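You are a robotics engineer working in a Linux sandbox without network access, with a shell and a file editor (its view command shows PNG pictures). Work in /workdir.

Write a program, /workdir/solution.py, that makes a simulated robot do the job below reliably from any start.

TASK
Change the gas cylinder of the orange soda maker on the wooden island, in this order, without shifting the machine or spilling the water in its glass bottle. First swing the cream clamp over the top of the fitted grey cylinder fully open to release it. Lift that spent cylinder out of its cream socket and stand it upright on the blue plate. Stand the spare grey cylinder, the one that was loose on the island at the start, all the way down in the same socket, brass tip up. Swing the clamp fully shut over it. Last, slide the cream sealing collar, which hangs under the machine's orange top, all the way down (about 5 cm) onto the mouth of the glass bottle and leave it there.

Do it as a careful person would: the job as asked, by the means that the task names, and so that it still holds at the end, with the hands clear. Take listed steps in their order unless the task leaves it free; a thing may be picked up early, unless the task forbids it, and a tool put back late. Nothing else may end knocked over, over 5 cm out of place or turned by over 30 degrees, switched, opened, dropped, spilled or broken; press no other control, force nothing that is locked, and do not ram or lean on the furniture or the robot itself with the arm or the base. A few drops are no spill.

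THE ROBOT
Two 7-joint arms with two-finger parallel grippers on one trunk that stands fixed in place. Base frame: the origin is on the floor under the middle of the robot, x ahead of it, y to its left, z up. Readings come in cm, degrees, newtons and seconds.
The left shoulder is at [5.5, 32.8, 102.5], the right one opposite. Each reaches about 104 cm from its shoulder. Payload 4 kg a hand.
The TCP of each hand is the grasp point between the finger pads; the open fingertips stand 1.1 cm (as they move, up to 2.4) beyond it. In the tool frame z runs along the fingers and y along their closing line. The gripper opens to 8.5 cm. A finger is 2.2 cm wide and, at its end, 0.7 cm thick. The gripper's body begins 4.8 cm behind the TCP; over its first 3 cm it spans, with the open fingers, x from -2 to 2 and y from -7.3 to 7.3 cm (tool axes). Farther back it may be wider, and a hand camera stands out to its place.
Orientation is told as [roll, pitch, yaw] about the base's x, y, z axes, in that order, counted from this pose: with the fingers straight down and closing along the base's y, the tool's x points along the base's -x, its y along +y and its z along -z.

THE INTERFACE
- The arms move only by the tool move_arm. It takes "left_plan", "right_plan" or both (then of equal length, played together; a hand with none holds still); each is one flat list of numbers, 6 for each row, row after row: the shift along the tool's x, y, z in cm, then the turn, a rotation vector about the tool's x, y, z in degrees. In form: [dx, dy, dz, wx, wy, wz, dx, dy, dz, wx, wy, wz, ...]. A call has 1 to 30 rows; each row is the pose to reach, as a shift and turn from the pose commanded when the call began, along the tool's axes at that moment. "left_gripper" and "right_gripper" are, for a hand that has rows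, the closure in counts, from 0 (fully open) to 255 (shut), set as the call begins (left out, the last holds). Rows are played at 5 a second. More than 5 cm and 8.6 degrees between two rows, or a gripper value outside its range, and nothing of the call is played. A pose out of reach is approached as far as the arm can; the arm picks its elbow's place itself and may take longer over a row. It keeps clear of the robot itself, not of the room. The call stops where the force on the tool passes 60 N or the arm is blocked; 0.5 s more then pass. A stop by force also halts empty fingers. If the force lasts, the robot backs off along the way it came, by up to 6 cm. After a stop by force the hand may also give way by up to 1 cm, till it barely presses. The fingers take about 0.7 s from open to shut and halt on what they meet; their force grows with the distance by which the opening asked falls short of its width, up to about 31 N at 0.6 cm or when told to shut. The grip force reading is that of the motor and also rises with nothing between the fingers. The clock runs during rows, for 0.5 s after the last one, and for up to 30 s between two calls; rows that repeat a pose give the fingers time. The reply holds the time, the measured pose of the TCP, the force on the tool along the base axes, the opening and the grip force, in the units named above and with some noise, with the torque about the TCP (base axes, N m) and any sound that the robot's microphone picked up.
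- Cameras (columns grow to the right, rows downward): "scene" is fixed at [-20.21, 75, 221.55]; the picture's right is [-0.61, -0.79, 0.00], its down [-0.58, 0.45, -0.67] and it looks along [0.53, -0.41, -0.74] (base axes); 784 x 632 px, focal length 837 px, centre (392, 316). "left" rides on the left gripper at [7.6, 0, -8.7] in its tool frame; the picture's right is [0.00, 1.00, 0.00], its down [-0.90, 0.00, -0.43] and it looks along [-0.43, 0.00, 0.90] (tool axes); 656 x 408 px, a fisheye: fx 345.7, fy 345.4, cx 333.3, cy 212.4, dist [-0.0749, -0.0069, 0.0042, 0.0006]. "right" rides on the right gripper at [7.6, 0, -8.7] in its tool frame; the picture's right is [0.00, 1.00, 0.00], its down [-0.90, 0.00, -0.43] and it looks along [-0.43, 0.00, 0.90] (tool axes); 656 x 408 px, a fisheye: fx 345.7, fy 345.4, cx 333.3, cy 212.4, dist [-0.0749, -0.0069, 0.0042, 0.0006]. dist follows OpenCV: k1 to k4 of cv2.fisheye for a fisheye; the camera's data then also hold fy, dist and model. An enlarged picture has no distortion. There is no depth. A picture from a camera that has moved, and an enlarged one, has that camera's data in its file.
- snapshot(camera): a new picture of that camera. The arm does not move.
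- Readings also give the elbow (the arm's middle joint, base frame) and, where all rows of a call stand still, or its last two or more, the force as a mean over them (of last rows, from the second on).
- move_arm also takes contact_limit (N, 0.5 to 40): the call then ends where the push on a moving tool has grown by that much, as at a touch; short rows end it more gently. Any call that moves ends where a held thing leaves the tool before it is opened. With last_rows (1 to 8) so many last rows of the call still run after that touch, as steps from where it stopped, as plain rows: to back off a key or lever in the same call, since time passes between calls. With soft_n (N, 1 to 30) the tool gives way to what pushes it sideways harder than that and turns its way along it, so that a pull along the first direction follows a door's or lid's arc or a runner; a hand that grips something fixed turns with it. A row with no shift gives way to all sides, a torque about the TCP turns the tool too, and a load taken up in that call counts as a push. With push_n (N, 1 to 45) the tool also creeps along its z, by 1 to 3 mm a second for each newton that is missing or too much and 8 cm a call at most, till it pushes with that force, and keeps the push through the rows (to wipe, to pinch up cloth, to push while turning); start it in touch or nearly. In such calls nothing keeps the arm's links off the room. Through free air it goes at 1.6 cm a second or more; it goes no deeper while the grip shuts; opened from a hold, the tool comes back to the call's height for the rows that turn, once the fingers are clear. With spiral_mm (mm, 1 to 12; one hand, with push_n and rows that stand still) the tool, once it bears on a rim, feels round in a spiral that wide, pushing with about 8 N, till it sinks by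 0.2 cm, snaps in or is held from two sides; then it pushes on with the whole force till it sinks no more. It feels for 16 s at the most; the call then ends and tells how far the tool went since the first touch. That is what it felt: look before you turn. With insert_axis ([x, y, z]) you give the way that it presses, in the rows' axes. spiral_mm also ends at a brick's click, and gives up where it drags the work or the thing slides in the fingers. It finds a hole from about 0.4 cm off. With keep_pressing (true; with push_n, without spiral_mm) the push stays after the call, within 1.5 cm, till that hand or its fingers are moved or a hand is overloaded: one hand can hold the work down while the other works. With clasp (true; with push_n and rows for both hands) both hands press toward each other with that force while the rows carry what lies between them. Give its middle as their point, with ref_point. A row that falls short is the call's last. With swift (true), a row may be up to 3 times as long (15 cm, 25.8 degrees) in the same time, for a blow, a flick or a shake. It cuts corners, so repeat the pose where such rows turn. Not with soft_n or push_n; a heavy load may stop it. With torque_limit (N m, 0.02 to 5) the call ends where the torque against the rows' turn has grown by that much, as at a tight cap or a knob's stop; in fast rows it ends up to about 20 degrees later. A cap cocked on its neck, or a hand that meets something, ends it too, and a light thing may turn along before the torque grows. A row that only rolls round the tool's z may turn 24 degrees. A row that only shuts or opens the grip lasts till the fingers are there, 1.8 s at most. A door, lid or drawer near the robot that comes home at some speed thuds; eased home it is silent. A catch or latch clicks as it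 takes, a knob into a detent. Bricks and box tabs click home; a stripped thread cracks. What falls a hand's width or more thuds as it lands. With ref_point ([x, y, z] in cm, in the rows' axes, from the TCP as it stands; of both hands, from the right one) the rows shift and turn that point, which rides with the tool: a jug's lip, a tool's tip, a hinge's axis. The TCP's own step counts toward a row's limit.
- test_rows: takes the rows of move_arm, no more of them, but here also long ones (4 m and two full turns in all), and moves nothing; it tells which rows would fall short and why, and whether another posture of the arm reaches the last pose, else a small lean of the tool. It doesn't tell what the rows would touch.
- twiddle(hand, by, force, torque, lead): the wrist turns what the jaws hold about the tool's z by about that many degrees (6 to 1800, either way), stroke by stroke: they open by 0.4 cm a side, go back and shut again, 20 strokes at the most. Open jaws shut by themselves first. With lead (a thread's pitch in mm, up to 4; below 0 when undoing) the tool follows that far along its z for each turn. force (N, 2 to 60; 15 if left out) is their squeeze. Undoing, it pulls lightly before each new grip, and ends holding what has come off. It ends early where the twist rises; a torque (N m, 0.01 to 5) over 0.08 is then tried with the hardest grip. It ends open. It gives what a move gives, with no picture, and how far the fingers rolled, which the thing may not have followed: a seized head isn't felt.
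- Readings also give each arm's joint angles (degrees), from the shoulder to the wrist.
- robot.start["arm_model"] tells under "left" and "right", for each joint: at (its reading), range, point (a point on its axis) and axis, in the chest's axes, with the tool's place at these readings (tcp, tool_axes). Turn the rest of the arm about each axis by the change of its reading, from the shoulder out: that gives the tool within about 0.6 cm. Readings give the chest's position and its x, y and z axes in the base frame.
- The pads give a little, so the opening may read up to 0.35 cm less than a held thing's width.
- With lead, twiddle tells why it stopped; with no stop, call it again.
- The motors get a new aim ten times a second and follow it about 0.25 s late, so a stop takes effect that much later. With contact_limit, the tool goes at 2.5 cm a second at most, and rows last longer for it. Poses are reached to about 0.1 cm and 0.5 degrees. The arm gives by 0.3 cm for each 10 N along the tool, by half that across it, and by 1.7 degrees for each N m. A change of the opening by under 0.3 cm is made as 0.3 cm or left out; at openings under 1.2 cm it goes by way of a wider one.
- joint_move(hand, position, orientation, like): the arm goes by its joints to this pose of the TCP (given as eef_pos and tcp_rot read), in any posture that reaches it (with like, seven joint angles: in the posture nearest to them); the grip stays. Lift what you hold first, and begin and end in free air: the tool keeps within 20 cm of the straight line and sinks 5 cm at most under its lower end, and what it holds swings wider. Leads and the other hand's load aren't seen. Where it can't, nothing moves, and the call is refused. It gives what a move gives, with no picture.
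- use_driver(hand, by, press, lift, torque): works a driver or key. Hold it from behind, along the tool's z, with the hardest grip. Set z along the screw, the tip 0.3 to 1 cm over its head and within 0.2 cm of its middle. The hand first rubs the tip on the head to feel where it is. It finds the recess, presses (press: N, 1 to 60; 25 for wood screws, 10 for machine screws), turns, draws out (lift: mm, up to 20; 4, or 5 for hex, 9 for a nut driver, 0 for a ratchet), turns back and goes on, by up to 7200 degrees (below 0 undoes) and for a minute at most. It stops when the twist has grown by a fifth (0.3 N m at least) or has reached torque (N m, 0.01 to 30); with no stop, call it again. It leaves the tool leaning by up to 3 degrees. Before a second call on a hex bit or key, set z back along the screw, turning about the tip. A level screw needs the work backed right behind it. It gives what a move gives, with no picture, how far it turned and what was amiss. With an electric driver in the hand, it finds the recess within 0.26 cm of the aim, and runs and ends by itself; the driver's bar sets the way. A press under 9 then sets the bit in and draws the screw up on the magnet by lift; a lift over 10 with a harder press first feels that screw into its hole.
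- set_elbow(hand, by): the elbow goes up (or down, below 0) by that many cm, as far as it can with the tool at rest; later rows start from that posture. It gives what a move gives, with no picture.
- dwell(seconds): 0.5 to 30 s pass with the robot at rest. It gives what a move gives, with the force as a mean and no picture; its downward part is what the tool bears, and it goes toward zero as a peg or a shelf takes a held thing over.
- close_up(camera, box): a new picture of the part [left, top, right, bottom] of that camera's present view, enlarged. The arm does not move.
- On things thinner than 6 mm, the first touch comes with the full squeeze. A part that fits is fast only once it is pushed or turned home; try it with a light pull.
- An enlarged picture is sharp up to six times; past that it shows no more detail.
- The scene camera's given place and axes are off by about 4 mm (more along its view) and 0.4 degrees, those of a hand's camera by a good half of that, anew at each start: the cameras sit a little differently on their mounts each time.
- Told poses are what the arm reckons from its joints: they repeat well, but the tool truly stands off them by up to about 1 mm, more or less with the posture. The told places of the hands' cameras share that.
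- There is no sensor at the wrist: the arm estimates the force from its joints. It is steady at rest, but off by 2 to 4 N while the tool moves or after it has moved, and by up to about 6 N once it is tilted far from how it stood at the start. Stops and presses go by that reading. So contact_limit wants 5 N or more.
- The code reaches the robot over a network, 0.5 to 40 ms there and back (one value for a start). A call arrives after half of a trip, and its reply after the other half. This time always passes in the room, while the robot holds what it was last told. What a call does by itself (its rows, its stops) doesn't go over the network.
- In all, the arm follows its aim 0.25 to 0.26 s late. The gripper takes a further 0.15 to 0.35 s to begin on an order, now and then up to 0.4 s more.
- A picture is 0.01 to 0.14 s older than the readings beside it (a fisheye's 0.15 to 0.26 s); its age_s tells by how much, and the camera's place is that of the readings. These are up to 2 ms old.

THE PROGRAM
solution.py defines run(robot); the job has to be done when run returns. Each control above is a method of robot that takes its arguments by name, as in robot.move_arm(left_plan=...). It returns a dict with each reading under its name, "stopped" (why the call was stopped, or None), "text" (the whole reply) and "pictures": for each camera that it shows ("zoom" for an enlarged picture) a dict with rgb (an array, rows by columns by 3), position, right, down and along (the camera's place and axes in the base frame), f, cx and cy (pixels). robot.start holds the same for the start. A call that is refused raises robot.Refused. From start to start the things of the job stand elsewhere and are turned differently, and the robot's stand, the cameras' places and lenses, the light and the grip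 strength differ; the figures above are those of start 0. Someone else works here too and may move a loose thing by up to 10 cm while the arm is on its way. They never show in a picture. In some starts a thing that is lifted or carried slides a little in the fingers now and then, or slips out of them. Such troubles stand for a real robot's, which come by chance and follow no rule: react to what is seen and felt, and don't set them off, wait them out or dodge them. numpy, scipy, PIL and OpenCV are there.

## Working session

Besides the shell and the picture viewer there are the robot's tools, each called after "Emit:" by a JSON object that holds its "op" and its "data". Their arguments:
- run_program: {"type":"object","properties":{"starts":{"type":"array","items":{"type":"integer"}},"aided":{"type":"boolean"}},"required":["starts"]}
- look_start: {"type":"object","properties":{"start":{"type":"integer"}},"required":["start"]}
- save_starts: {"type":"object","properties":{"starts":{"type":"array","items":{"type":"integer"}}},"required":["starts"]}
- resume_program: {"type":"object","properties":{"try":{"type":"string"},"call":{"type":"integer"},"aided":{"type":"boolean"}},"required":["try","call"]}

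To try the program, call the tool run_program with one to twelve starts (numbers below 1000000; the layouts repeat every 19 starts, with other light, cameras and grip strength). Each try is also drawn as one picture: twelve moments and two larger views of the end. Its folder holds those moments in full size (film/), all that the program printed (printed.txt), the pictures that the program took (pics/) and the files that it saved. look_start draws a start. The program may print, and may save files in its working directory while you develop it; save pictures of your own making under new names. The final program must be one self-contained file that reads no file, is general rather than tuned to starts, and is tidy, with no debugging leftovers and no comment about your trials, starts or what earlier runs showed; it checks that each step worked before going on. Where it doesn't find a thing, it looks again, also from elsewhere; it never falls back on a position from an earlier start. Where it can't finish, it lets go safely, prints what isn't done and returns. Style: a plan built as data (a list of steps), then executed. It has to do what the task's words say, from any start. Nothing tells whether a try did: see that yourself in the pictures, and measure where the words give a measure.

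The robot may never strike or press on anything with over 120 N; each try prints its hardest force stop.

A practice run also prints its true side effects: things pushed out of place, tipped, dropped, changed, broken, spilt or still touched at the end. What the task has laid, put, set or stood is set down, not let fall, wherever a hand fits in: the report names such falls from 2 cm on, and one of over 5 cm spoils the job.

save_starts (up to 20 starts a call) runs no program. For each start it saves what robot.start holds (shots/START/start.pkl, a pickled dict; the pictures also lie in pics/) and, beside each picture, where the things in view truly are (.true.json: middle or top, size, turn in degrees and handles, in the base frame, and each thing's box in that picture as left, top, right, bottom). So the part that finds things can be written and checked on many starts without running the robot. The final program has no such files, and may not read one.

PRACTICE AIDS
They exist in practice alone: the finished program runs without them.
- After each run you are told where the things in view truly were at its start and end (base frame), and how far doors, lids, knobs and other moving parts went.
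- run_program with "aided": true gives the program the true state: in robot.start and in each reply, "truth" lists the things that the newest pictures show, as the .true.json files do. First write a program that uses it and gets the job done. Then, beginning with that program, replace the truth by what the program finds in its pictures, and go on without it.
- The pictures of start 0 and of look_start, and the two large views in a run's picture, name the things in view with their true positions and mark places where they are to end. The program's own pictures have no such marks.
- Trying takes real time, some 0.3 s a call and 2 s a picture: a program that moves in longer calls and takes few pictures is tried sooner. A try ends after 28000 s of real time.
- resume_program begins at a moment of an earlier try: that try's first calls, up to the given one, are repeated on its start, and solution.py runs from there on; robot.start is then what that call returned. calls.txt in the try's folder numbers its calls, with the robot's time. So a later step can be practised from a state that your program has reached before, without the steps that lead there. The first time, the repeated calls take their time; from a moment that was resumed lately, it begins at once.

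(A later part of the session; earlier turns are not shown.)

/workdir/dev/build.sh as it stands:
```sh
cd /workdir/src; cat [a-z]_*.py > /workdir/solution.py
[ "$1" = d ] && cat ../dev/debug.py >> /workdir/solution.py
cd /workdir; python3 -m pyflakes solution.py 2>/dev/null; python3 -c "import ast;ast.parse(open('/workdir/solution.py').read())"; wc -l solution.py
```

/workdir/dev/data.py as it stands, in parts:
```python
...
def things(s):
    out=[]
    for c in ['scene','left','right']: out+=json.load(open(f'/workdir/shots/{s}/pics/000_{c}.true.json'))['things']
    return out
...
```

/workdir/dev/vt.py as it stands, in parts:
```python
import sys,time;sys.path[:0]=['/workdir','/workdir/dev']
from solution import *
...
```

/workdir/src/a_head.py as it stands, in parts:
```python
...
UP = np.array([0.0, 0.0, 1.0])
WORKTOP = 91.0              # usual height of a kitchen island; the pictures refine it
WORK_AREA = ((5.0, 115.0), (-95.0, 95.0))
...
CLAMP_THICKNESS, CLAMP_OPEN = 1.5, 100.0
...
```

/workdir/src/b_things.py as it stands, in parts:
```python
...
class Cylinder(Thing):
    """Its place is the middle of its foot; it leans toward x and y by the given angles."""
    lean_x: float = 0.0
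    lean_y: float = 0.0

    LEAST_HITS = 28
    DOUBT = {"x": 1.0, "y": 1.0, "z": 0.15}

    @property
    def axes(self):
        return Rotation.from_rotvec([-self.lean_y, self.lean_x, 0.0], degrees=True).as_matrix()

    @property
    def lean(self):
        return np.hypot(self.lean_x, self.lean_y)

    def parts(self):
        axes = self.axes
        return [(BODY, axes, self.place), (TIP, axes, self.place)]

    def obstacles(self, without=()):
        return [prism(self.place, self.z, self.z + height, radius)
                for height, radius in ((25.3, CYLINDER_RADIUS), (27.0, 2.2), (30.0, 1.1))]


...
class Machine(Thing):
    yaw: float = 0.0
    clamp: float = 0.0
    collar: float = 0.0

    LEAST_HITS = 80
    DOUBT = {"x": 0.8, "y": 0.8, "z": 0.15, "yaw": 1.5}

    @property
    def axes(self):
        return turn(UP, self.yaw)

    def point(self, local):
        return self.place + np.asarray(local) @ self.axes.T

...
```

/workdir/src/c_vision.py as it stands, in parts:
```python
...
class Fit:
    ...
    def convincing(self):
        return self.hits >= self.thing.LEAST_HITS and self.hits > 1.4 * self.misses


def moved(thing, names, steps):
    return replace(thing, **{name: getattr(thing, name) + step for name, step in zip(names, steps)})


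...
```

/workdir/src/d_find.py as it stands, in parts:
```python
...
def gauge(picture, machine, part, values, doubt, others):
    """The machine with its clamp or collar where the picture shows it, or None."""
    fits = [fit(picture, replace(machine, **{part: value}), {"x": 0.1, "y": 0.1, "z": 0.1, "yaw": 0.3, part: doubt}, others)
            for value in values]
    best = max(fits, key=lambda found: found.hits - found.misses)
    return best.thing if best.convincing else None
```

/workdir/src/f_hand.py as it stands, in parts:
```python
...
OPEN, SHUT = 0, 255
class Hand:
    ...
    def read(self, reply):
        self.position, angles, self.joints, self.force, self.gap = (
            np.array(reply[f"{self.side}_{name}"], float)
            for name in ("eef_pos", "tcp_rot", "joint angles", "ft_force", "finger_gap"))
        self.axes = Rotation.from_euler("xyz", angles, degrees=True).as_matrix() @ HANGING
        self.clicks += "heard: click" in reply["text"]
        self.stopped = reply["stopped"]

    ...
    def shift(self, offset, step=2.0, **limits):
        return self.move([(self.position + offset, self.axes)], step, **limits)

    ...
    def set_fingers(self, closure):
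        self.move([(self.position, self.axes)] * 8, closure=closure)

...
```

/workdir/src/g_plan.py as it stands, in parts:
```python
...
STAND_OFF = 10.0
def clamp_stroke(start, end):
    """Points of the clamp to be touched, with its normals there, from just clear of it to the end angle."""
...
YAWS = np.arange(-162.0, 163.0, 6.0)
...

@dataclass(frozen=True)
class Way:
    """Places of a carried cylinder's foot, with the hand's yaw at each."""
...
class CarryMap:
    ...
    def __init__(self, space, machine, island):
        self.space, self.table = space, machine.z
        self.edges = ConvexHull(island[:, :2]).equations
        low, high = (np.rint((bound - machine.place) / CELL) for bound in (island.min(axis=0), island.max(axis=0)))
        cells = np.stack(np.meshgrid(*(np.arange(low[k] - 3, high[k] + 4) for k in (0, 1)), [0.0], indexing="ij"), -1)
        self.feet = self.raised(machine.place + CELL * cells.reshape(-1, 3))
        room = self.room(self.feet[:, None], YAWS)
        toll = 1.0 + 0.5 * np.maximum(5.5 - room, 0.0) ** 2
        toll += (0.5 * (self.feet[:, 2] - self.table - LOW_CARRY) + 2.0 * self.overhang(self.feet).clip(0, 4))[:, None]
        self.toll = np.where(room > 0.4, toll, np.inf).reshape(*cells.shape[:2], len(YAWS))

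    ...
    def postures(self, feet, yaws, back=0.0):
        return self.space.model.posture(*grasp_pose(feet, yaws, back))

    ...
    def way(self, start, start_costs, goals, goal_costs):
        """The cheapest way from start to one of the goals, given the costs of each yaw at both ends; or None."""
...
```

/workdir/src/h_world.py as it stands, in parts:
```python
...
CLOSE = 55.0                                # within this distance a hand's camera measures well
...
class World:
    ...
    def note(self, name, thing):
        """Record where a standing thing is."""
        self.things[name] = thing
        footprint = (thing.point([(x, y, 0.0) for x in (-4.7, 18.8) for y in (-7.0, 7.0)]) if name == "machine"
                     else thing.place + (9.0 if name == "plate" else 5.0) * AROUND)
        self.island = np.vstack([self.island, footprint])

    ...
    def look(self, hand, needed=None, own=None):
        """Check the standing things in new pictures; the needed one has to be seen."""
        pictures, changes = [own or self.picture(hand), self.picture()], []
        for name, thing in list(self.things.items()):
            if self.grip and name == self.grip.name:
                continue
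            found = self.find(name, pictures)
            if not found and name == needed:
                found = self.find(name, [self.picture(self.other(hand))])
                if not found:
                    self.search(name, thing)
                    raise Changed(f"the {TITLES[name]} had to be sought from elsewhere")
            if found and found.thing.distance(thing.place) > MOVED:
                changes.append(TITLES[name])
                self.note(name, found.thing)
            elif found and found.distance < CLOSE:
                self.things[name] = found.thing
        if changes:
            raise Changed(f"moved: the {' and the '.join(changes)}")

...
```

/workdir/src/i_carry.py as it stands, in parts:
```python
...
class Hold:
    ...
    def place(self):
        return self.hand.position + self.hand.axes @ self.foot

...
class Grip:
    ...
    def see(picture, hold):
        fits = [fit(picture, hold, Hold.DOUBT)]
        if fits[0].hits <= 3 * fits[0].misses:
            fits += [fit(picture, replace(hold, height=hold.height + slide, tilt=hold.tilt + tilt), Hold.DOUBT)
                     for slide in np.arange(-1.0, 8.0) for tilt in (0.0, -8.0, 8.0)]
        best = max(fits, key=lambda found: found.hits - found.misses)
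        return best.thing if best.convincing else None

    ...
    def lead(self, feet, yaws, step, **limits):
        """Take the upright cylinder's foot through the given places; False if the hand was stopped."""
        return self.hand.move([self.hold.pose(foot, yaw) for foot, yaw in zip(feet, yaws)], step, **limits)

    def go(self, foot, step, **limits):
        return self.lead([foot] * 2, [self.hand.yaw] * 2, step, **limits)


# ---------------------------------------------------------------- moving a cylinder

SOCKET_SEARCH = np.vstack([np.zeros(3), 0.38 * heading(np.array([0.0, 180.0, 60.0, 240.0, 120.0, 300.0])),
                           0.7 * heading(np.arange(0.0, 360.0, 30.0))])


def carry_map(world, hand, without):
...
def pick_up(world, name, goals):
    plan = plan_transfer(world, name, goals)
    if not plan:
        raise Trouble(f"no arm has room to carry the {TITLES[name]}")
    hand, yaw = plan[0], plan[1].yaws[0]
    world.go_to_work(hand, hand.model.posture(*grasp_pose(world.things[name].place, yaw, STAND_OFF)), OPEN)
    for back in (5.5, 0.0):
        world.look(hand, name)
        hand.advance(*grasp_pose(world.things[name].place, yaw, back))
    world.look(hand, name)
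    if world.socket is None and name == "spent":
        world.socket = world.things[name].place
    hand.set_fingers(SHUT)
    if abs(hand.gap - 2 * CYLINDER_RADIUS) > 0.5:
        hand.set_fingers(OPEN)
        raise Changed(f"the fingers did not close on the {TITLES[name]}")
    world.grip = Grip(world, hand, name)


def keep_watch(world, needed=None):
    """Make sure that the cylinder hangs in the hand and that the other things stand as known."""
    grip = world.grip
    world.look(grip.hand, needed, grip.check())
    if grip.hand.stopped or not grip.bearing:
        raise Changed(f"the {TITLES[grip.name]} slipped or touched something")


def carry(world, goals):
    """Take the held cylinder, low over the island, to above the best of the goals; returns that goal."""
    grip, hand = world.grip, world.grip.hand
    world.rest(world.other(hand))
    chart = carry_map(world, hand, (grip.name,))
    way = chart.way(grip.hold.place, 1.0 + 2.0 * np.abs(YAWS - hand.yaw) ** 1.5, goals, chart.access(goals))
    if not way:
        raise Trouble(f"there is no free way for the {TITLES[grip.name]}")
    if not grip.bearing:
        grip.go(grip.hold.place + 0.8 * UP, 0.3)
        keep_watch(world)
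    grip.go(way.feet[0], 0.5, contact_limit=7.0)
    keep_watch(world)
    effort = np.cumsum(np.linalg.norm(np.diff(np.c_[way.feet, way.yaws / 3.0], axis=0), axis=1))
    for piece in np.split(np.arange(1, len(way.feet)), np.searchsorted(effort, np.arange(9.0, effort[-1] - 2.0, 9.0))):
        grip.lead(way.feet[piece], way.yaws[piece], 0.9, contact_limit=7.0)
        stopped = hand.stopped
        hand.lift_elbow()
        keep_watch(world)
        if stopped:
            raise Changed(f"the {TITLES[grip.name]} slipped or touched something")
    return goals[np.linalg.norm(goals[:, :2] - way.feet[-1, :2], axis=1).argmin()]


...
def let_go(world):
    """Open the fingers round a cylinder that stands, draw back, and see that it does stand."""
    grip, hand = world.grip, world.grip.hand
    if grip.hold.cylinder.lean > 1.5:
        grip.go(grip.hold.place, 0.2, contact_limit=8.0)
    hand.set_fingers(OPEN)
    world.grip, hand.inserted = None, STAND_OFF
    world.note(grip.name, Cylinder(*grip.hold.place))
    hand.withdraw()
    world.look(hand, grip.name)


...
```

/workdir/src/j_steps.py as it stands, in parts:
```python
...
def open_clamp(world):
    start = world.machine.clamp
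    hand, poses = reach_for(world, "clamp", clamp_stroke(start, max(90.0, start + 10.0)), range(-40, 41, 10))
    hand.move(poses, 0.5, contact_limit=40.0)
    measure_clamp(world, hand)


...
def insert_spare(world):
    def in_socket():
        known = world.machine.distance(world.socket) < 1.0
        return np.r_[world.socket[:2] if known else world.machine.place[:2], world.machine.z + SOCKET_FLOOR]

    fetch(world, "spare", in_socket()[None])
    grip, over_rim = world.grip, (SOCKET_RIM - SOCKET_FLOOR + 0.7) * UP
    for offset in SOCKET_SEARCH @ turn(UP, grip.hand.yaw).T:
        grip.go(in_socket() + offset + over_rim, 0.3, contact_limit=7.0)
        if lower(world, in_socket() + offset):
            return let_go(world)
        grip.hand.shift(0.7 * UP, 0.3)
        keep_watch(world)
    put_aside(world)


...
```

```bash
cd /workdir; ls runs/013_start0; cut -c1-260 runs/013_start0/log.txt | head -150
```

```text
calls.txt
film
film.png
log.txt
pics
printed.txt
solution.py
[  1    2.0] move_arm l 7  [37.43, 33.51, 132.98] [0.1, -38.1, -0.4] F [2.5, 1.1, 1.2] gap 8.51 q [ -78  -28  -22   81  -41   97 -140] 
[  2    4.0] move_arm r 7  [37.33, -33.57, 132.93] [-0.1, -38.0, 0.2] F [0.3, 1.0, -1.5] gap 8.51 q [ 88 -32  23  82  48 102 136] 
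[  2    4.0]     route 2 0.0s
[  3    7.7] joint_move l   [38.65, 35.65, 136.57] [41.1, -20.6, -72.2] F [1.5, -0.3, 0.6] gap 8.51 q [-62 -23 -14  79 -39  90 -80] 
[  4   11.6] joint_move l   [40.75, 37.91, 139.25] [46.7, 22.8, -117.6] F [1.4, 1.7, 0.1] gap 8.51 q [-50 -18  -6  77 -39  85 -18] 
[  5   15.4] joint_move l   [43.97, 40.0, 140.99] [0.3, 54.8, 170.4] F [1.6, 0.8, 1.1] gap 8.51 q [-41 -14   0  74 -40  81  43] 
[  5   15.4]     route 3 0.0s
[  6   17.2] joint_move r   [34.7, -33.78, 134.84] [21.9, -32.3, -30.6] F [0.1, 1.3, -0.7] gap 8.51 q [ 62 -30  19  79  31  95 125] 
[  7   18.8] joint_move r   [32.92, -32.78, 137.57] [37.4, -20.1, -55.1] F [-1.0, 0.4, -1.9] gap 8.51 q [ 45 -29  14  75  20  92 109] 
[  8   20.2] joint_move r   [33.16, -31.6, 137.13] [40.4, -5.3, -72.3] F [-1.2, 1.0, -0.5] gap 8.51 q [ 28 -26  11  75   8  89  96] 
[  9   21.6] joint_move r   [34.89, -31.05, 137.06] [39.7, 11.3, -90.1] F [0.0, 0.9, -1.6] gap 8.51 q [ 12 -23   9  75  -4  87  82] 
[ 10   23.2] joint_move r   [37.79, -31.96, 137.61] [35.0, 27.9, -109.2] F [-1.9, 2.0, -1.5] gap 8.51 q [ -7 -20   6  75 -17  85  70] 
[ 11   24.6] joint_move r   [41.07, -34.84, 138.89] [23.5, 43.5, -134.0] F [-2.2, 2.5, -2.3] gap 8.51 q [-23 -17   4  75 -28  83  57] 
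[ 12   26.2] joint_move r   [43.97, -40.05, 141.01] [-0.5, 55.1, -170.4] F [0.4, 1.6, -1.4] gap 8.51 q [-42 -14   0  75 -41  81  44] 
[ 13   26.2]   snap scene 
[ 14   27.2] dwell r   [43.96, -40.0, 141.0] [-0.3, 55.1, -170.2] F [0.3, 1.6, -1.3] gap 8.51 q [-42 -14   0  75 -41  81  44] 
[ 15   27.2]   snap left clamp -0.0 cyl[83.2, 28.6, 107.8]/0 plate[40.4, 32.0, 92.1] cyl[75.7, 2.4, 106.0]/0 bay[83.2, 28.6, 92.8] collar 0.06
[ 16   28.3] dwell r   [43.97, -40.0, 140.99] [-0.3, 55.1, -170.2] F [0.2, 1.7, -1.5] gap 8.51 q [-42 -14   0  75 -41  81  44] 
[ 17   28.3]   snap right clamp -0.0 cyl[83.2, 28.6, 107.8]/0 plate[40.4, 32.0, 92.1] cyl[75.7, 2.4, 106.0]/0 bay[83.2, 28.6, 92.8] collar 0.06
[ 17   28.3]     seek Machine (83.01 28.60 91.00 90.35 0.00 0.00) 275/49 d64 1.0s
[ 17   28.3]     align_scene_camera [ 0.46 -0.76  0.  ] 0.1s
[ 17   28.3]     seek Plate (40.22 32.21 91.00) 50/0 d47 0.2s
[ 17   28.3]     seek Cylinder (75.38 2.50 91.00 0.00 0.00) 78/2 d69 0.3s
[ 17   28.3] PRINT Done: find the soda maker, the plate and the spare cylinder.
[ 17   28.3]     plan_push 33 merit 2.68 z [0.98 0.18 0.  ] q [ 24.  21.   0. 110. -46. -52.  33.] 0.2s
[ 17   28.3]     plan_push -33 merit 2.17 z [0.76 0.65 0.  ] q [  60.   47.   50.   79. -153.   37.  122.] 0.0s
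[ 17   28.3]     route 3 0.1s
[ 18   32.1] joint_move l   [55.12, 38.46, 139.56] [2.3, 63.5, 171.3] F [0.3, 1.2, 0.5] gap 8.51 q [-26  -8   0  81 -41  57  43] 
[ 19   34.0] joint_move l   [64.09, 33.88, 136.61] [4.5, 70.1, 174.2] F [-0.1, 0.9, 0.6] gap 8.51 q [-20  -2  -8  87 -42  33  43] 
[ 20   35.0] dwell l   [64.08, 33.95, 136.59] [4.6, 70.1, 174.4] F [-0.1, 0.9, 0.6] gap 8.51 q [-20  -2  -8  87 -42  33  43] 
[ 21   35.0]   snap left clamp -0.0 cyl[83.2, 28.6, 107.8]/0 plate[40.4, 32.0, 92.1] cyl[75.7, 2.4, 106.0]/0 bay[83.2, 28.6, 92.8] collar 0.06
[ 22   35.0]   snap scene 
[ 22   35.0]     find machine (83.02 28.65 91.06 90.02 0.00 0.00) 284/46 d48 0.2s
[ 22   35.0]     find spent (83.17 28.66 92.85 0.00 0.00) 77/6 d46 0.0s
[ 22   35.0]     find plate (40.32 31.92 91.00) 81/0 d137 0.0s
[ 22   35.0]     find spare (75.52 2.32 91.03 0.00 0.00) 40/5 d55 0.0s
[ 23   37.3] joint_move l   [69.83, 27.17, 132.4] [2.6, 75.5, 174.1] F [1.4, 0.2, 0.5] gap 8.51 q [ -1   4  -3  94 -42   9  43] 
[ 24   38.3] dwell l   [69.82, 27.15, 132.44] [2.6, 75.5, 174.1] F [1.4, 0.1, 0.5] gap 8.51 q [ -1   4  -3  94 -42   9  43] 
[ 25   38.3]   snap left clamp -0.0 cyl[83.2, 28.6, 107.8]/0 plate[40.4, 32.0, 92.1] cyl[75.7, 2.4, 106.0]/0 bay[83.2, 28.6, 92.8] collar 0.06
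[ 26   38.3]   snap scene 
[ 26   38.3]     find machine (83.22 28.69 90.94 90.16 0.00 0.00) 261/18 d41 0.1s
[ 26   38.3]     find spent (83.12 28.68 92.91 0.00 0.00) 90/9 d39 0.0s
[ 26   38.3]     find plate (40.32 31.92 91.00) 81/0 d137 0.0s
[ 26   38.3]     find spare (75.62 2.59 91.02 0.00 0.00) 45/2 d166 0.1s
[ 27   40.7] joint_move l   [71.86, 19.13, 128.05] [-9.1, 80.7, 163.9] F [1.2, -0.4, 0.1] gap 8.51 q [ 10  10  -7 100 -43 -15  43] 
[ 28   41.8] dwell l   [71.85, 19.1, 128.06] [-9.2, 80.7, 163.8] F [1.1, 0.2, 0.2] gap 8.51 q [ 10  10  -7 100 -42 -15  43] 
[ 29   41.8]   snap left clamp -0.0 cyl[83.2, 28.6, 107.8]/0 plate[40.4, 32.0, 92.1] cyl[75.7, 2.4, 106.0]/0 bay[83.2, 28.6, 92.8] collar 0.06
[ 30   41.8]   snap scene 
[ 30   41.8]     find machine (83.04 28.60 91.06 90.08 0.00 0.00) 141/21 d37 0.1s
[ 30   41.8]     find spent (83.18 28.72 92.91 0.00 0.00) 30/3 d36 0.0s
[ 30   41.8]     find plate (40.32 31.92 91.00) 81/0 d137 0.0s
[ 30   41.8]     seek Cylinder None 0.0s
[ 30   41.8]     find spare None 0.0s
[ 31   43.7] joint_move l   [72.81, 21.16, 124.02] [2.2, 84.5, -175.5] F [1.3, -0.4, 0.8] gap 8.51 q [ 17  16  -3 105 -44 -33  38] 
[ 32   44.7] dwell l   [72.83, 21.16, 124.04] [1.9, 84.5, -175.8] F [1.4, -0.4, 0.6] gap 8.51 q [ 17  16  -3 105 -45 -33  38] 
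[ 33   44.7]   snap left clamp -0.0 cyl[83.2, 28.6, 107.8]/0 plate[40.4, 32.0, 92.1] cyl[75.7, 2.4, 106.0]/0 bay[83.2, 28.6, 92.8] collar 0.06
[ 34   44.7]   snap scene 
[ 34   44.7]     find machine (83.13 28.63 90.98 90.20 0.00 0.00) 213/34 d33 0.1s
[ 34   44.7]     find spent (83.25 28.71 92.85 0.00 0.00) 73/7 d32 0.0s
[ 34   44.7]     find plate (40.32 31.93 91.00) 81/0 d137 0.0s
[ 34   44.7]     find spare (75.55 2.27 91.01 0.00 0.00) 34/7 d34 0.0s
[ 35   46.7] joint_move l   [71.88, 22.82, 121.06] [13.6, 90.0, -156.3] F [1.1, -0.7, 1.3] gap 8.51 q [ 24  21   0 110 -46 -51  33] 
[ 36   49.6] move_arm l 8 {'left_gripper': 255} [71.83, 22.85, 121.05] [11.7, 90.0, -158.1] F [0.9, -0.4, 1.3] gap 0.0 q [ 24  21   0 110 -46 -51  33] 
[ 37   50.6] dwell l   [71.83, 22.86, 121.05] [11.8, 90.0, -158.0] F [0.8, -0.4, 1.3] gap 0.0 q [ 24  21   0 110 -46 -51  33] 
[ 38   50.6]   snap left clamp -0.0 cyl[83.2, 28.6, 107.8]/0 plate[40.4, 32.0, 92.1] cyl[75.7, 2.4, 106.0]/0 bay[83.2, 28.6, 92.8] collar 0.06
[ 39   50.6]   snap scene 
[ 39   50.6]     find machine (83.06 28.60 91.03 90.08 0.00 0.00) 244/43 d31 0.1s
[ 39   50.6]     find spent (83.39 28.82 92.82 0.00 0.00) 45/6 d30 0.0s
[ 39   50.6]     find plate (40.32 31.93 91.00) 81/0 d137 0.0s
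[ 39   50.6]     find spare (75.65 2.56 91.01 0.00 0.00) 46/2 d166 0.0s
[ 40   53.3] move_arm l 9 {'contact_limit': 8.0} [75.26, 23.51, 121.01] [9.5, 90.0, -160.3] F [0.6, -0.4, 0.4] gap 0.0 q [ 21  24   1 105 -44 -48  32] 
[ 41   54.3] dwell l   [75.25, 23.51, 121.04] [15.7, 90.0, -154.1] F [0.6, -0.5, 0.5] gap 0.0 q [ 21  24   1 105 -44 -48  32] 
[ 42   54.3]   snap left clamp -0.0 cyl[83.2, 28.6, 107.8]/0 plate[40.4, 32.0, 92.1] cyl[75.7, 2.4, 106.0]/0 bay[83.2, 28.6, 92.8] collar 0.06
[ 43   54.3]   snap scene 
[ 43   54.3]     find machine (83.07 28.60 91.01 90.22 0.00 0.00) 227/49 d29 0.1s
[ 43   54.3]     find spent (83.40 28.85 92.77 0.00 0.00) 38/6 d28 0.0s
[ 43   54.3]     find plate (40.32 31.93 91.00) 81/0 d137 0.0s
[ 43   54.3]     find spare (75.64 2.56 91.01 0.00 0.00) 43/2 d166 0.0s
[ 44   58.1] move_arm l 15 {'contact_limit': 8.0} [81.77, 24.62, 121.05] [15.3, 90.0, -154.1] F [-0.5, -0.9, 1.3] gap 0.0 q [ 19  31   2  94 -43 -42  34] 
[ 45   64.8] move_arm l 30 {'contact_limit': 40.0} [81.6, 28.81, 131.35] [33.4, 90.0, -136.0] F [0.8, 0.4, 0.5] gap 0.0 q [ 17  23   7  86 -53 -27  47] 
[ 46   65.9] move_arm l 3 {'contact_limit': 40.0} [81.76, 27.4, 131.27] [23.8, 90.0, -146.0] F [1.5, 0.8, 0.8] gap 0.0 q [ 18  23   7  85 -54 -28  48] 
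[ 47   68.7] move_arm l 11  [71.75, 25.61, 131.21] [34.6, 90.0, -135.3] F [1.3, -0.3, 0.7] gap 0.0 q [ 24  12   5 102 -56 -36  48] 
[ 48   69.7] dwell l   [71.78, 25.64, 131.25] [32.0, 90.0, -137.9] F [1.3, 0.3, 0.4] gap 0.0 q [ 24  12   5 102 -56 -36  48] 
[ 49   69.7]   snap left clamp 88.6 cyl[83.2, 28.6, 107.8]/0 plate[40.4, 32.0, 92.1] cyl[75.7, 2.4, 106.0]/0 bay[83.2, 28.6, 92.8] collar 0.06
[ 49   69.7]     gauge (83.04 28.61 91.03 90.30 88.76 0.00) 0.5s
[ 49   69.7]     plan_push 33 merit 4.32 z [0.98 0.18 0.  ] q [ 19.  12.   0. 102. -55. -37.  48.] 0.2s
[ 49   69.7]     plan_push -33 merit -inf z [0.76 0.65 0.  ] q [ 37.  37.  -0.  63.  19. -10. -19.] 0.0s
[ 49   69.7]     route 2 0.0s
[ 50   71.4] dwell l   [71.78, 25.64, 131.24] [29.5, 90.0, -140.3] F [1.3, 0.2, 0.4] gap 0.0 q [ 24  12   5 102 -56 -36  48] 
[ 51   71.4]   snap left clamp 88.6 cyl[83.2, 28.6, 107.8]/0 plate[40.4, 32.0, 92.1] cyl[75.7, 2.4, 106.0]/0 bay[83.2, 28.6, 92.8] collar 0.06
[ 52   71.4]   snap scene 
[ 52   71.4]     find machine (83.04 28.61 91.05 90.34 88.76 0.00) 107/7 d39 0.1s
[ 52   71.4]     find spent (83.10 28.67 92.76 0.00 0.00) 40/2 d160 0.0s
[ 52   71.4]     find plate (40.32 31.92 91.00) 81/0 d137 0.0s
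[ 52   71.4]     seek Cylinder None 0.0s
[ 52   71.4]     find spare None 0.0s
[ 53   72.6] joint_move l   [71.86, 26.47, 131.22] [21.8, 90.0, -148.1] F [0.7, -1.6, 0.6] gap 0.0 q [ 19  12   1 102 -54 -36  48] 
[ 54   74.7] move_arm l 8 {'left_gripper': 255} [71.85, 26.45, 131.24] [26.6, 90.0, -143.3] F [0.7, -1.5, 0.7] gap 0.0 q [ 19  12   1 102 -54 -36  48] 
[ 55   75.7] dwell l   [71.85, 26.45, 131.24] [28.0, 90.0, -141.8] F [0.6, -1.5, 0.7] gap 0.0 q [ 19  12   1 102 -54 -36  48] 
[ 56   75.7]   snap left clamp 88.6 cyl[83.2, 28.6, 107.8]/0 plate[40.4, 32.0, 92.1] cyl[75.7, 2.4, 106.0]/0 bay[83.2, 28.6, 92.8] collar 0.06
[ 57   75.7]   snap scene 
[ 57   75.7]     find machine (83.08 28.62 91.02 90.39 88.76 0.00) 98/12 d38 0.1s
[ 57   75.7]     find spent (83.09 28.67 92.76 0.00 0.00) 40/2 d160 0.0s
[ 57   75.7]     find plate (40.32 31.92 91.00) 81/0 d137 0.0s
[ 57   75.7]     find spare (75.63 2.58 91.01 0.00 0.00) 29/2 d166 0.0s
[ 58   78.3] move_arm l 9 {'contact_limit': 8.0} [75.34, 27.06, 131.18] [18.7, 90.0, -151.2] F [1.8, 0.7, 0.0] gap 0.0 q [ 17  16   2  96 -53 -33  47] 
[ 59   79.3] dwell l   [75.32, 27.04, 131.2] [28.8, 90.0, -141.0] F [1.8, 0.6, -0.1] gap 0.0 q [ 17  16   2  96 -53 -34  47] 
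[ 60   79.3]   snap left clamp 88.6 cyl[83.2, 28.6, 107.8]/0 plate[40.4, 32.0, 92.1] cyl[75.7, 2.4, 106.0]/0 bay[83.2, 28.6, 92.8] collar 0.06
[ 61   79.3]   snap scene 
[ 61   79.3]     find machine (83.11 28.63 91.02 90.40 88.76 0.00) 101/4 d37 0.1s
[ 61   79.3]     find spent (83.12 28.66 92.77 0.00 0.00) 38/1 d160 0.0s
[ 61   79.3]     find plate (40.32 31.92 91.00) 81/0 d137 0.0s
[ 61   79.3]     find spare (75.63 2.57 91.01 0.00 0.00) 36/2 d166 0.0s
[ 62   83.1] move_arm l 15 {'contact_limit': 8.0} [81.69, 28.22, 131.27] [24.8, 90.0, -145.0] F [-0.2, -0.3, -0.4] gap 0.0 q [ 15  23   3  85 -53 -28  48] 
[ 63   86.6] move_arm l 15 {'contact_limit': 40.0} [81.72, 28.42, 131.88] [22.6, 90.0, -147.2] F [1.3, 0.1, -0.5] gap 0.0 q [ 15  23   4  84 -54 -27  49] 
[ 64   89.3] move_arm l 11  [71.91, 26.56, 131.82] [14.6, 90.0, -155.4] F [2.0, 0.9, 0.9] gap 0.0 q [ 20  11   2 101 -55 -35  49] 
[ 65   90.3] dwell l   [71.94, 26.6, 131.85] [26.8, 90.0, -143.1] F [2.2, 0.9, 0.9] gap 0.0 q [ 20  11   2 101 -55 -35  49] 
[ 66   90.3]   snap left clamp 100.0 cyl[83.2, 28.6, 107.8]/0 plate[40.4, 32.0, 92.1] cyl[75.7, 2.4, 106.0]/0 bay[83.2, 28.6, 92.8] collar 0.05
[ 66   90.3]     gauge (83.10 28.60 91.00 90.42 100.26 0.00) 0.4s
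[ 66   90.3] PRINT Done: swing the clamp open.
[ 66   90.3]     way 33 cost 140 [83.4  28.85 96.82] 60 > [40.22 32.21 94.1 ] 60 room 1.0 0.0s
[ 66   90.3]     way -33 cost 133 [83.4  28.85 96.82] 60 > [40.22 32.21 94.1 ] 60 room 1.0 0.0s
[ 66   90.3]     way 33 cost 148 [83.4  28.85 96.82] 48 > [40.22 32.21 94.1 ] 60 room 1.0 0.0s
[ 66   90.3]     way -33 cost 142 [83.4  28.85 96.82] 48 > [40.22 32.21 94.1 ] 60 room 1.0 0.0s
[ 66   90.3]     way 33 cost 148 [83.4  28.85 96.82] 48 > [40.22 32.21 94.1 ] 60 room 1.0 0.1s
[ 66   90.3]     way -33 cost 142 [83.4  28.85 96.82] 48 > [40.22 32.21 94.1 ] 60 room 1.0 0.0s
[ 66   90.3]     route 2 0.0s
[ 67   94.7] dwell l   [71.94, 26.6, 131.85] [25.6, 90.0, -144.2] F [2.1, 0.8, 0.9] gap 0.0 q [ 20  11   2 101 -55 -35  49] 
[ 68   94.7]   snap left clamp 100.0 cyl[83.2, 28.6, 107.8]/0 plate[40.4, 32.0, 92.1] cyl[75.7, 2.4, 106.0]/0 bay[83.2, 28.6, 92.8] collar 0.05
[ 69   94.7]   snap scene 
[ 69   94.7]     find machine (83.08 28.59 91.02 90.37 100.26 0.00) 101/2 d39 0.1s
[ 69   94.7]     find spent (83.09 28.67 92.76 0.00 0.00) 40/2 d160 0.0s
[ 69   94.7]     find plate (40.32 31.92 91.00) 81/0 d137 0.0s
[ 69   94.7]     seek Cylinder None 0.0s
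[ 69   94.7]     find spare None 0.1s
[ 70   97.2] joint_move l   [71.44, 31.86, 136.46] [30.6, 84.1, -147.7] F [1.7, 0.1, 0.3] gap 0.0 q [  6   5   4  95 -45  -6  41] 
[ 71   99.3] joint_move l   [66.02, 36.34, 140.27] [13.8, 78.2, -171.3] F [3.1, 0.7, 1.3] gap 0.0 q [ -5  -2   7  88 -48  23  47] 
[ 72  101.5] joint_move l   [56.51, 39.23, 141.88] [2.3, 68.5, 173.1] F [2.6, 0.1, 1.0] gap 0.0 q [-24  -8   2  81 -43  52  44] 
[ 73  103.7] joint_move l   [44.0, 40.02, 141.04] [0.1, 55.3, 170.2] F [1.8, 0.6, 0.8] gap 0.0 q [-42 -14   0  75 -41  80  44] 
[ 73  103.7]     route 3 1.5s
[ 74  106.9] joint_move r   [55.08, -45.17, 139.83] [1.0, 57.8, -177.5] F [-0.4, 2.2, -2.4] gap 8.51 q [-29  -4   0  72 -29  62  33] 
[ 75  108.7] joint_move r   [66.94, -44.56, 139.15] [7.0, 64.4, -176.0] F [-0.5, 2.9, -2.2] gap 8.51 q [-15   6   2  70 -18  42  22] 
[ 76  110.4] joint_move r   [78.01, -36.43, 139.33] [20.7, 73.6, -160.7] F [-0.6, 2.7, -2.1] gap 8.51 q [-1 15  3 67 -5 24 10] 
[ 77  112.2] joint_move r   [85.03, -20.15, 139.34] [66.9, 81.9, -104.7] F [0.0, 2.1, -3.5] gap 8.51 q [12 25  4 64 -1  4  6] 
[ 78  113.2] dwell r   [85.03, -20.15, 139.32] [66.9, 81.9, -104.7] F [0.3, 1.8, -2.6] gap 8.51 q [12 25  4 64 -1  4  6] 
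[ 79  113.2]   snap right clamp 100.0 cyl[83.2, 28.6, 107.8]/0 plate[40.4, 32.0, 92.1] cyl[75.7, 2.4, 106.0]/0 bay[83.2, 28.6, 92.8] collar 0.05
[ 80  113.2]   snap scene 
[ 80  113.2]     find machine (83.16 28.58 90.86 90.34 100.26 0.00) 248/29 d161 0.1s
[ 80  113.2]     find spent (83.11 28.67 92.76 0.00 0.00) 39/2 d160 0.0s
[ 80  113.2]     find plate (40.32 31.92 91.00) 81/0 d137 0.0s
```

```bash
cd /workdir; cat > dev/lg.sh <<'E'
# usage: lg.sh rundir from to [all]
awk -v a=$2 -v b=$3 '{n=substr($0,2,index($0," ")>4?index($0," ")-2:3)+0} n>=a&&n<=b' /workdir/runs/$1/log.txt | grep -v "snap scene" | { [ -z "$4" ] && grep -v -E "dwell|find |snap |seek Cylinder None" || cat; } | cut -c1-${W:-250}
E
sh dev/lg.sh 013_start0 81 100; sh dev/lg.sh 013_start0 101 128 all
```

```text
[ 81  115.2] joint_move r   [84.1, 2.24, 137.88] [131.4, 78.0, -22.5] F [-0.1, 2.7, -3.0] gap 8.51 q [ 24  34   3  62  18 -15 -10] 
[ 85  118.9] joint_move r   [72.51, 25.94, 133.39] [144.6, 71.0, 16.0] F [2.0, 4.5, -4.5] gap 8.51 q [ 37  44   3  60  31 -34 -22] 
[ 89  122.2] joint_move r   [76.69, 21.45, 111.79] [114.6, 90.0, -17.1] F [1.2, 3.9, -4.7] gap 8.51 q [ 32  51   0  72  28 -36 -23] 
[ 90  125.1] move_arm r 8 {'right_gripper': 0} [76.7, 21.43, 111.81] [122.3, 90.0, -9.4] F [1.3, 3.8, -3.9] gap 8.51 q [ 32  51   0  72  28 -36 -23] 
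[ 94  129.0] move_arm r 10 {'contact_limit': 8.0} [79.65, 24.73, 111.58] [105.4, 90.0, -26.9] F [1.1, 4.0, -2.9] gap 8.51 q [ 33  57  -1  60  30 -30 -26] 
[ 98  133.3] move_arm r 12 {'contact_limit': 8.0} [83.29, 28.87, 111.61] [100.7, 90.0, -31.6] F [-0.5, 3.2, -3.3] gap 8.51 q [ 33  66  -6  40  42 -19 -35] 
[101  134.4]     find machine (83.30 29.33 90.63 90.19 100.26 0.00) 179/108 d16 0.2s
[101  134.4]     find spent (83.30 28.93 92.67 0.00 0.00) 126/18 d14 0.1s
[101  134.4]     find plate (40.34 31.91 91.00) 81/0 d137 0.0s
[101  134.4]     find spare (75.65 2.57 91.01 0.00 0.00) 37/2 d166 0.0s
[102  137.4] move_arm r 8 {'right_gripper': 255} [83.27, 28.8, 111.63] [169.4, 90.0, 37.4] F [2.2, 1.7, -3.2] gap 5.97 q [ 32  66  -7  40  43 -19 -35] 
[103  138.4] dwell r   [83.27, 28.8, 111.63] [167.9, 90.0, 35.9] F [2.1, 1.8, -3.1] gap 5.97 q [ 32  66  -7  40  43 -19 -35] 
[104  138.4]   snap right clamp 100.0 cyl[83.2, 28.6, 107.8]/0 plate[40.4, 32.0, 92.1] cyl[75.7, 2.4, 106.0]/0 bay[83.2, 28.6, 92.8] collar 0.05
[104  138.4]     way -33 cost 101 [83.24 28.98 96.43] 48 > [40.22 32.21 94.1 ] 60 room 1.6 0.0s
[105  140.3] move_arm r 4  [83.36, 28.86, 111.64] [11.6, 89.9, -120.4] F [1.2, 0.7, -6.2] gap 5.97 q [ 32  66  -7  39  44 -18 -36] 
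[106  141.3] dwell r   [83.35, 28.87, 111.64] [18.1, 89.8, -113.9] F [1.1, 0.8, -6.8] gap 5.97 q [ 32  66  -7  39  44 -18 -36] 
[107  141.3]   snap right clamp 100.0 cyl[83.2, 28.7, 107.8]/0 plate[40.4, 32.0, 92.1] cyl[75.7, 2.4, 106.0]/0 bay[83.2, 28.6, 92.8] collar 0.05
[107  141.3]     check hold (18.96 -0.00 0.12 -0.14) last (18.95 -1.22 0.09 -0.18) foot [83.29 28.99 92.68] unloaded -3.1 0.1s
[108  141.3]     find machine (83.26 29.32 90.61 89.69 100.26 0.00) 169/106 d16 0.2s
[108  141.3]     find plate (40.34 31.91 91.00) 81/0 d137 0.0s
[108  141.3]     find spare (75.65 2.56 91.01 0.00 0.00) 36/2 d166 0.0s
[108  141.3] PRINT Trying again to stand the spent cylinder on the plate: the spent cylinder slipped or touched something.
[109  142.7] dwell r   [83.35, 28.87, 111.64] [18.3, 89.8, -113.7] F [1.1, 0.7, -6.8] gap 5.97 q [ 32  66  -7  39  44 -18 -36] 
[110  142.7]   snap right clamp 100.0 cyl[83.2, 28.7, 107.8]/0 plate[40.4, 32.0, 92.1] cyl[75.7, 2.4, 106.0]/0 bay[83.2, 28.6, 92.8] collar 0.05
[110  142.7]     check hold (18.96 -0.00 0.12 -0.14) last (18.95 -1.23 0.09 -0.18) foot [83.29 28.99 92.68] unloaded -3.1 0.1s
[111  145.3] move_arm r 8 {'right_gripper': 0} [83.22, 28.88, 112.43] [18.4, 89.8, -113.6] F [1.6, 2.2, -4.9] gap 8.47 q [ 32  65  -8  39  46 -17 -37] 
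[112  147.8] move_arm r 10  [76.58, 21.44, 112.5] [62.2, 90.0, -69.8] F [1.3, 3.9, -3.7] gap 8.47 q [ 31  50  -2  72  28 -35 -22] 
[113  148.8] dwell r   [76.59, 21.47, 112.44] [39.0, 90.0, -93.0] F [1.4, 3.7, -3.7] gap 8.47 q [ 31  50  -2  72  28 -35 -22] 
[114  148.8]   snap right clamp 100.0 cyl[83.2, 28.6, 107.8]/0 plate[40.4, 32.0, 92.1] cyl[75.7, 2.4, 106.0]/0 bay[83.2, 28.6, 92.8] collar 0.05
[115  148.8]     find machine (83.38 29.00 90.65 90.02 100.26 0.00) 255/92 d24 0.2s
[115  148.8]     find spent (83.25 28.83 93.46 0.00 0.00) 120/72 d22 0.1s
[115  148.8]     find plate (40.34 31.91 91.00) 81/0 d137 0.0s
[115  148.8]     find spare (75.63 2.59 91.00 0.00 0.00) 36/2 d166 0.0s
[115  148.8]     way 33 cost 147 [83.25 28.83 96.45] 48 > [40.22 32.21 94.1 ] 60 room 1.4 0.0s
[115  148.8]     way -33 cost 143 [83.25 28.83 96.45] 48 > [40.22 32.21 94.1 ] 60 room 1.4 0.0s
[115  148.8]     route 2 0.0s
[116  151.1] dwell r   [76.59, 21.47, 112.45] [41.3, 90.0, -90.6] F [1.5, 3.6, -3.7] gap 8.47 q [ 31  50  -2  72  28 -35 -22] 
[117  151.1]   snap right clamp 100.0 cyl[83.2, 28.6, 107.8]/0 plate[40.4, 32.0, 92.1] cyl[75.7, 2.4, 106.0]/0 bay[83.2, 28.6, 92.8] collar 0.05
[118  151.1]     find machine (83.39 29.02 90.65 90.04 100.26 0.00) 256/91 d24 0.1s
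[118  151.1]     find spent (83.25 28.83 93.48 0.00 0.00) 120/73 d22 0.1s
[118  151.1]     find plate (40.34 31.91 91.00) 81/0 d137 0.0s
[118  151.1]     find spare (75.63 2.58 91.01 0.00 0.00) 36/2 d166 0.0s
[119  152.2] joint_move r   [76.51, 21.39, 112.44] [61.0, 90.0, -70.9] F [-0.8, 2.8, -2.3] gap 8.47 q [ 32  50   0  72  28 -36 -23] 
[120  154.3] move_arm r 8 {'right_gripper': 0} [76.52, 21.38, 112.43] [52.2, 90.0, -79.8] F [-0.7, 2.9, -2.2] gap 8.47 q [ 32  50   0  72  28 -36 -23] 
[121  155.3] dwell r   [76.52, 21.37, 112.43] [52.1, 90.0, -79.9] F [-0.8, 2.8, -2.2] gap 8.47 q [ 32  50   0  72  28 -36 -23] 
[122  155.3]   snap right clamp 100.0 cyl[83.2, 28.6, 107.8]/0 plate[40.4, 32.0, 92.1] cyl[75.7, 2.4, 106.0]/0 bay[83.2, 28.6, 92.8] collar 0.05
[123  155.3]     find machine (83.35 29.01 90.66 89.97 100.26 0.00) 266/87 d24 0.1s
[123  155.3]     find spent (83.22 28.84 93.43 0.00 0.00) 122/70 d22 0.1s
[123  155.3]     find plate (40.34 31.91 91.00) 81/0 d137 0.0s
[123  155.3]     find spare (75.64 2.58 91.01 0.00 0.00) 37/2 d166 0.0s
[124  158.3] move_arm r 11 {'contact_limit': 8.0} [79.59, 24.77, 112.46] [45.9, 90.0, -86.0] F [0.7, 3.1, -3.6] gap 8.47 q [ 32  56  -2  59  32 -29 -27] 
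[125  159.4] dwell r   [79.59, 24.77, 112.46] [43.4, 90.0, -88.5] F [0.7, 3.1, -3.5] gap 8.47 q [ 32  56  -2  59  32 -29 -27] 
[126  159.4]   snap right clamp 100.0 cyl[83.2, 28.6, 107.8]/0 plate[40.4, 32.0, 92.1] cyl[75.7, 2.4, 106.0]/0 bay[83.2, 28.6, 92.8] collar 0.05
[127  159.4]     find machine (83.30 28.81 90.64 90.00 100.26 0.00) 226/71 d20 0.2s
[127  159.4]     find spent (83.26 28.82 93.29 0.00 0.00) 132/65 d18 0.1s
[127  159.4]     find plate (40.34 31.91 91.00) 81/0 d137 0.0s
[127  159.4]     find spare (75.64 2.58 91.01 0.00 0.00) 35/2 d166 0.0s
[128  162.7] move_arm r 12 {'contact_limit': 8.0} [83.33, 28.79, 112.34] [46.3, 90.0, -85.7] F [1.0, 2.8, -4.6] gap 8.47 q [ 32  65  -7  39  45 -18 -37] 
```

```bash
cd /workdir; cat > dev/ed.py <<'E'
import glob
def sub(a,b):
    fs=[f for f in sorted(glob.glob('/workdir/src/*.py')) if a in open(f).read()]
    assert len(fs)==1 and open(fs[0]).read().count(a)==1,(fs,a)
    s=open(fs[0]).read();open(fs[0],'w').write(s.replace(a,b))
E
python3 - <<'E'
import sys;sys.path.insert(0,'/workdir/dev')
from ed import sub
sub("WORKTOP = 91.0              # usual height of a kitchen island; the pictures refine it","WORKTOP = 91.0              # height of the island's top")
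sub('DOUBT = {"x": 1.0, "y": 1.0, "z": 0.15}','DOUBT = {"x": 1.0, "y": 1.0, "z": 0.25}')
sub('DOUBT = {"x": 0.8, "y": 0.8, "z": 0.15, "yaw": 1.5}','DOUBT = {"x": 0.8, "y": 0.8, "z": 0.25, "yaw": 1.5}')
sub('{"x": 0.1, "y": 0.1, "z": 0.1, "yaw": 0.3, part: doubt}','{"x": 0.2, "y": 0.2, "z": 0.2, "yaw": 0.3, part: doubt}')
sub("""self.hits > 1.4 * self.misses
""","""self.hits > 1.4 * self.misses

    @property
    def exact(self):
        return self.convincing and self.hits > 2.8 * self.misses
""")
sub("if fits[0].hits <= 3 * fits[0].misses:","if not fits[0].exact:")
sub("""                self.note(name, found.thing)
            elif found and found.distance < CLOSE:
                self.things[name] = found.thing
""","""                self.note(name, replace(found.thing, z=thing.z))
            elif found and found.distance < CLOSE and (found.exact or name == needed):
                self.things[name] = replace(found.thing, z=thing.z)
""")
sub("""    hand.set_fingers(OPEN)
    world.grip, hand.inserted = None, STAND_OFF
    world.note(grip.name, Cylinder(*grip.hold.place))
""","""    world.note(grip.name, Cylinder(*grip.hold.place))
    hand.set_fingers(OPEN)
    world.grip, hand.inserted = None, STAND_OFF
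""")
sub("""    if not grip.bearing:
        grip.go(grip.hold.place + 0.8 * UP, 0.3)
        keep_watch(world)
    grip.go(way.feet[0], 0.5, contact_limit=7.0)
    keep_watch(world)
""","""    grip.lift(way.feet[0, 2])
    keep_watch(world)
""")
sub("""        return self.lead([foot] * 2, [self.hand.yaw] * 2, step, **limits)
""","""        return self.lead([foot] * 2, [self.hand.yaw] * 2, step, **limits)

    def lift(self, height):
        \"\"\"Raise the foot to a height; the arm gives way under the load, so this may take a few moves.\"\"\"
        foot = np.r_[self.hold.place[:2], height]
        for _ in range(4):
            if not self.go(foot, 0.4) or self.hold.place[2] > height - 0.3:
                break
""")
sub("""        grip.hand.shift(0.7 * UP, 0.3)
""","""        grip.lift(grip.hold.place[2] + 0.7)
""")
sub("clamp_stroke(start, max(90.0, start + 10.0))","clamp_stroke(start, max(CLAMP_OPEN - 3.0, start + 8.0))")
sub("""        toll = 1.0 + 0.5 * np.maximum(5.5 - room, 0.0) ** 2
""","""        toll = 1.0 + 0.5 * np.maximum(5.5 - room, 0.0) ** 2 + strain(self.postures(self.feet[:, None], YAWS))
""")
sub("""@dataclass(frozen=True)
class Way:""","""def strain(postures):
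    \"\"\"Grows where the arm is too straight at the elbow or the wrist to move stiffly and smoothly.\"\"\"
    return 0.002 * (np.maximum([70.0, 30.0] - np.abs(postures[..., [3, 5]]), 0.0) ** 2).sum(axis=-1)


@dataclass(frozen=True)
class Way:""")
E
sh dev/build.sh d
```

```text
1587 solution.py
```

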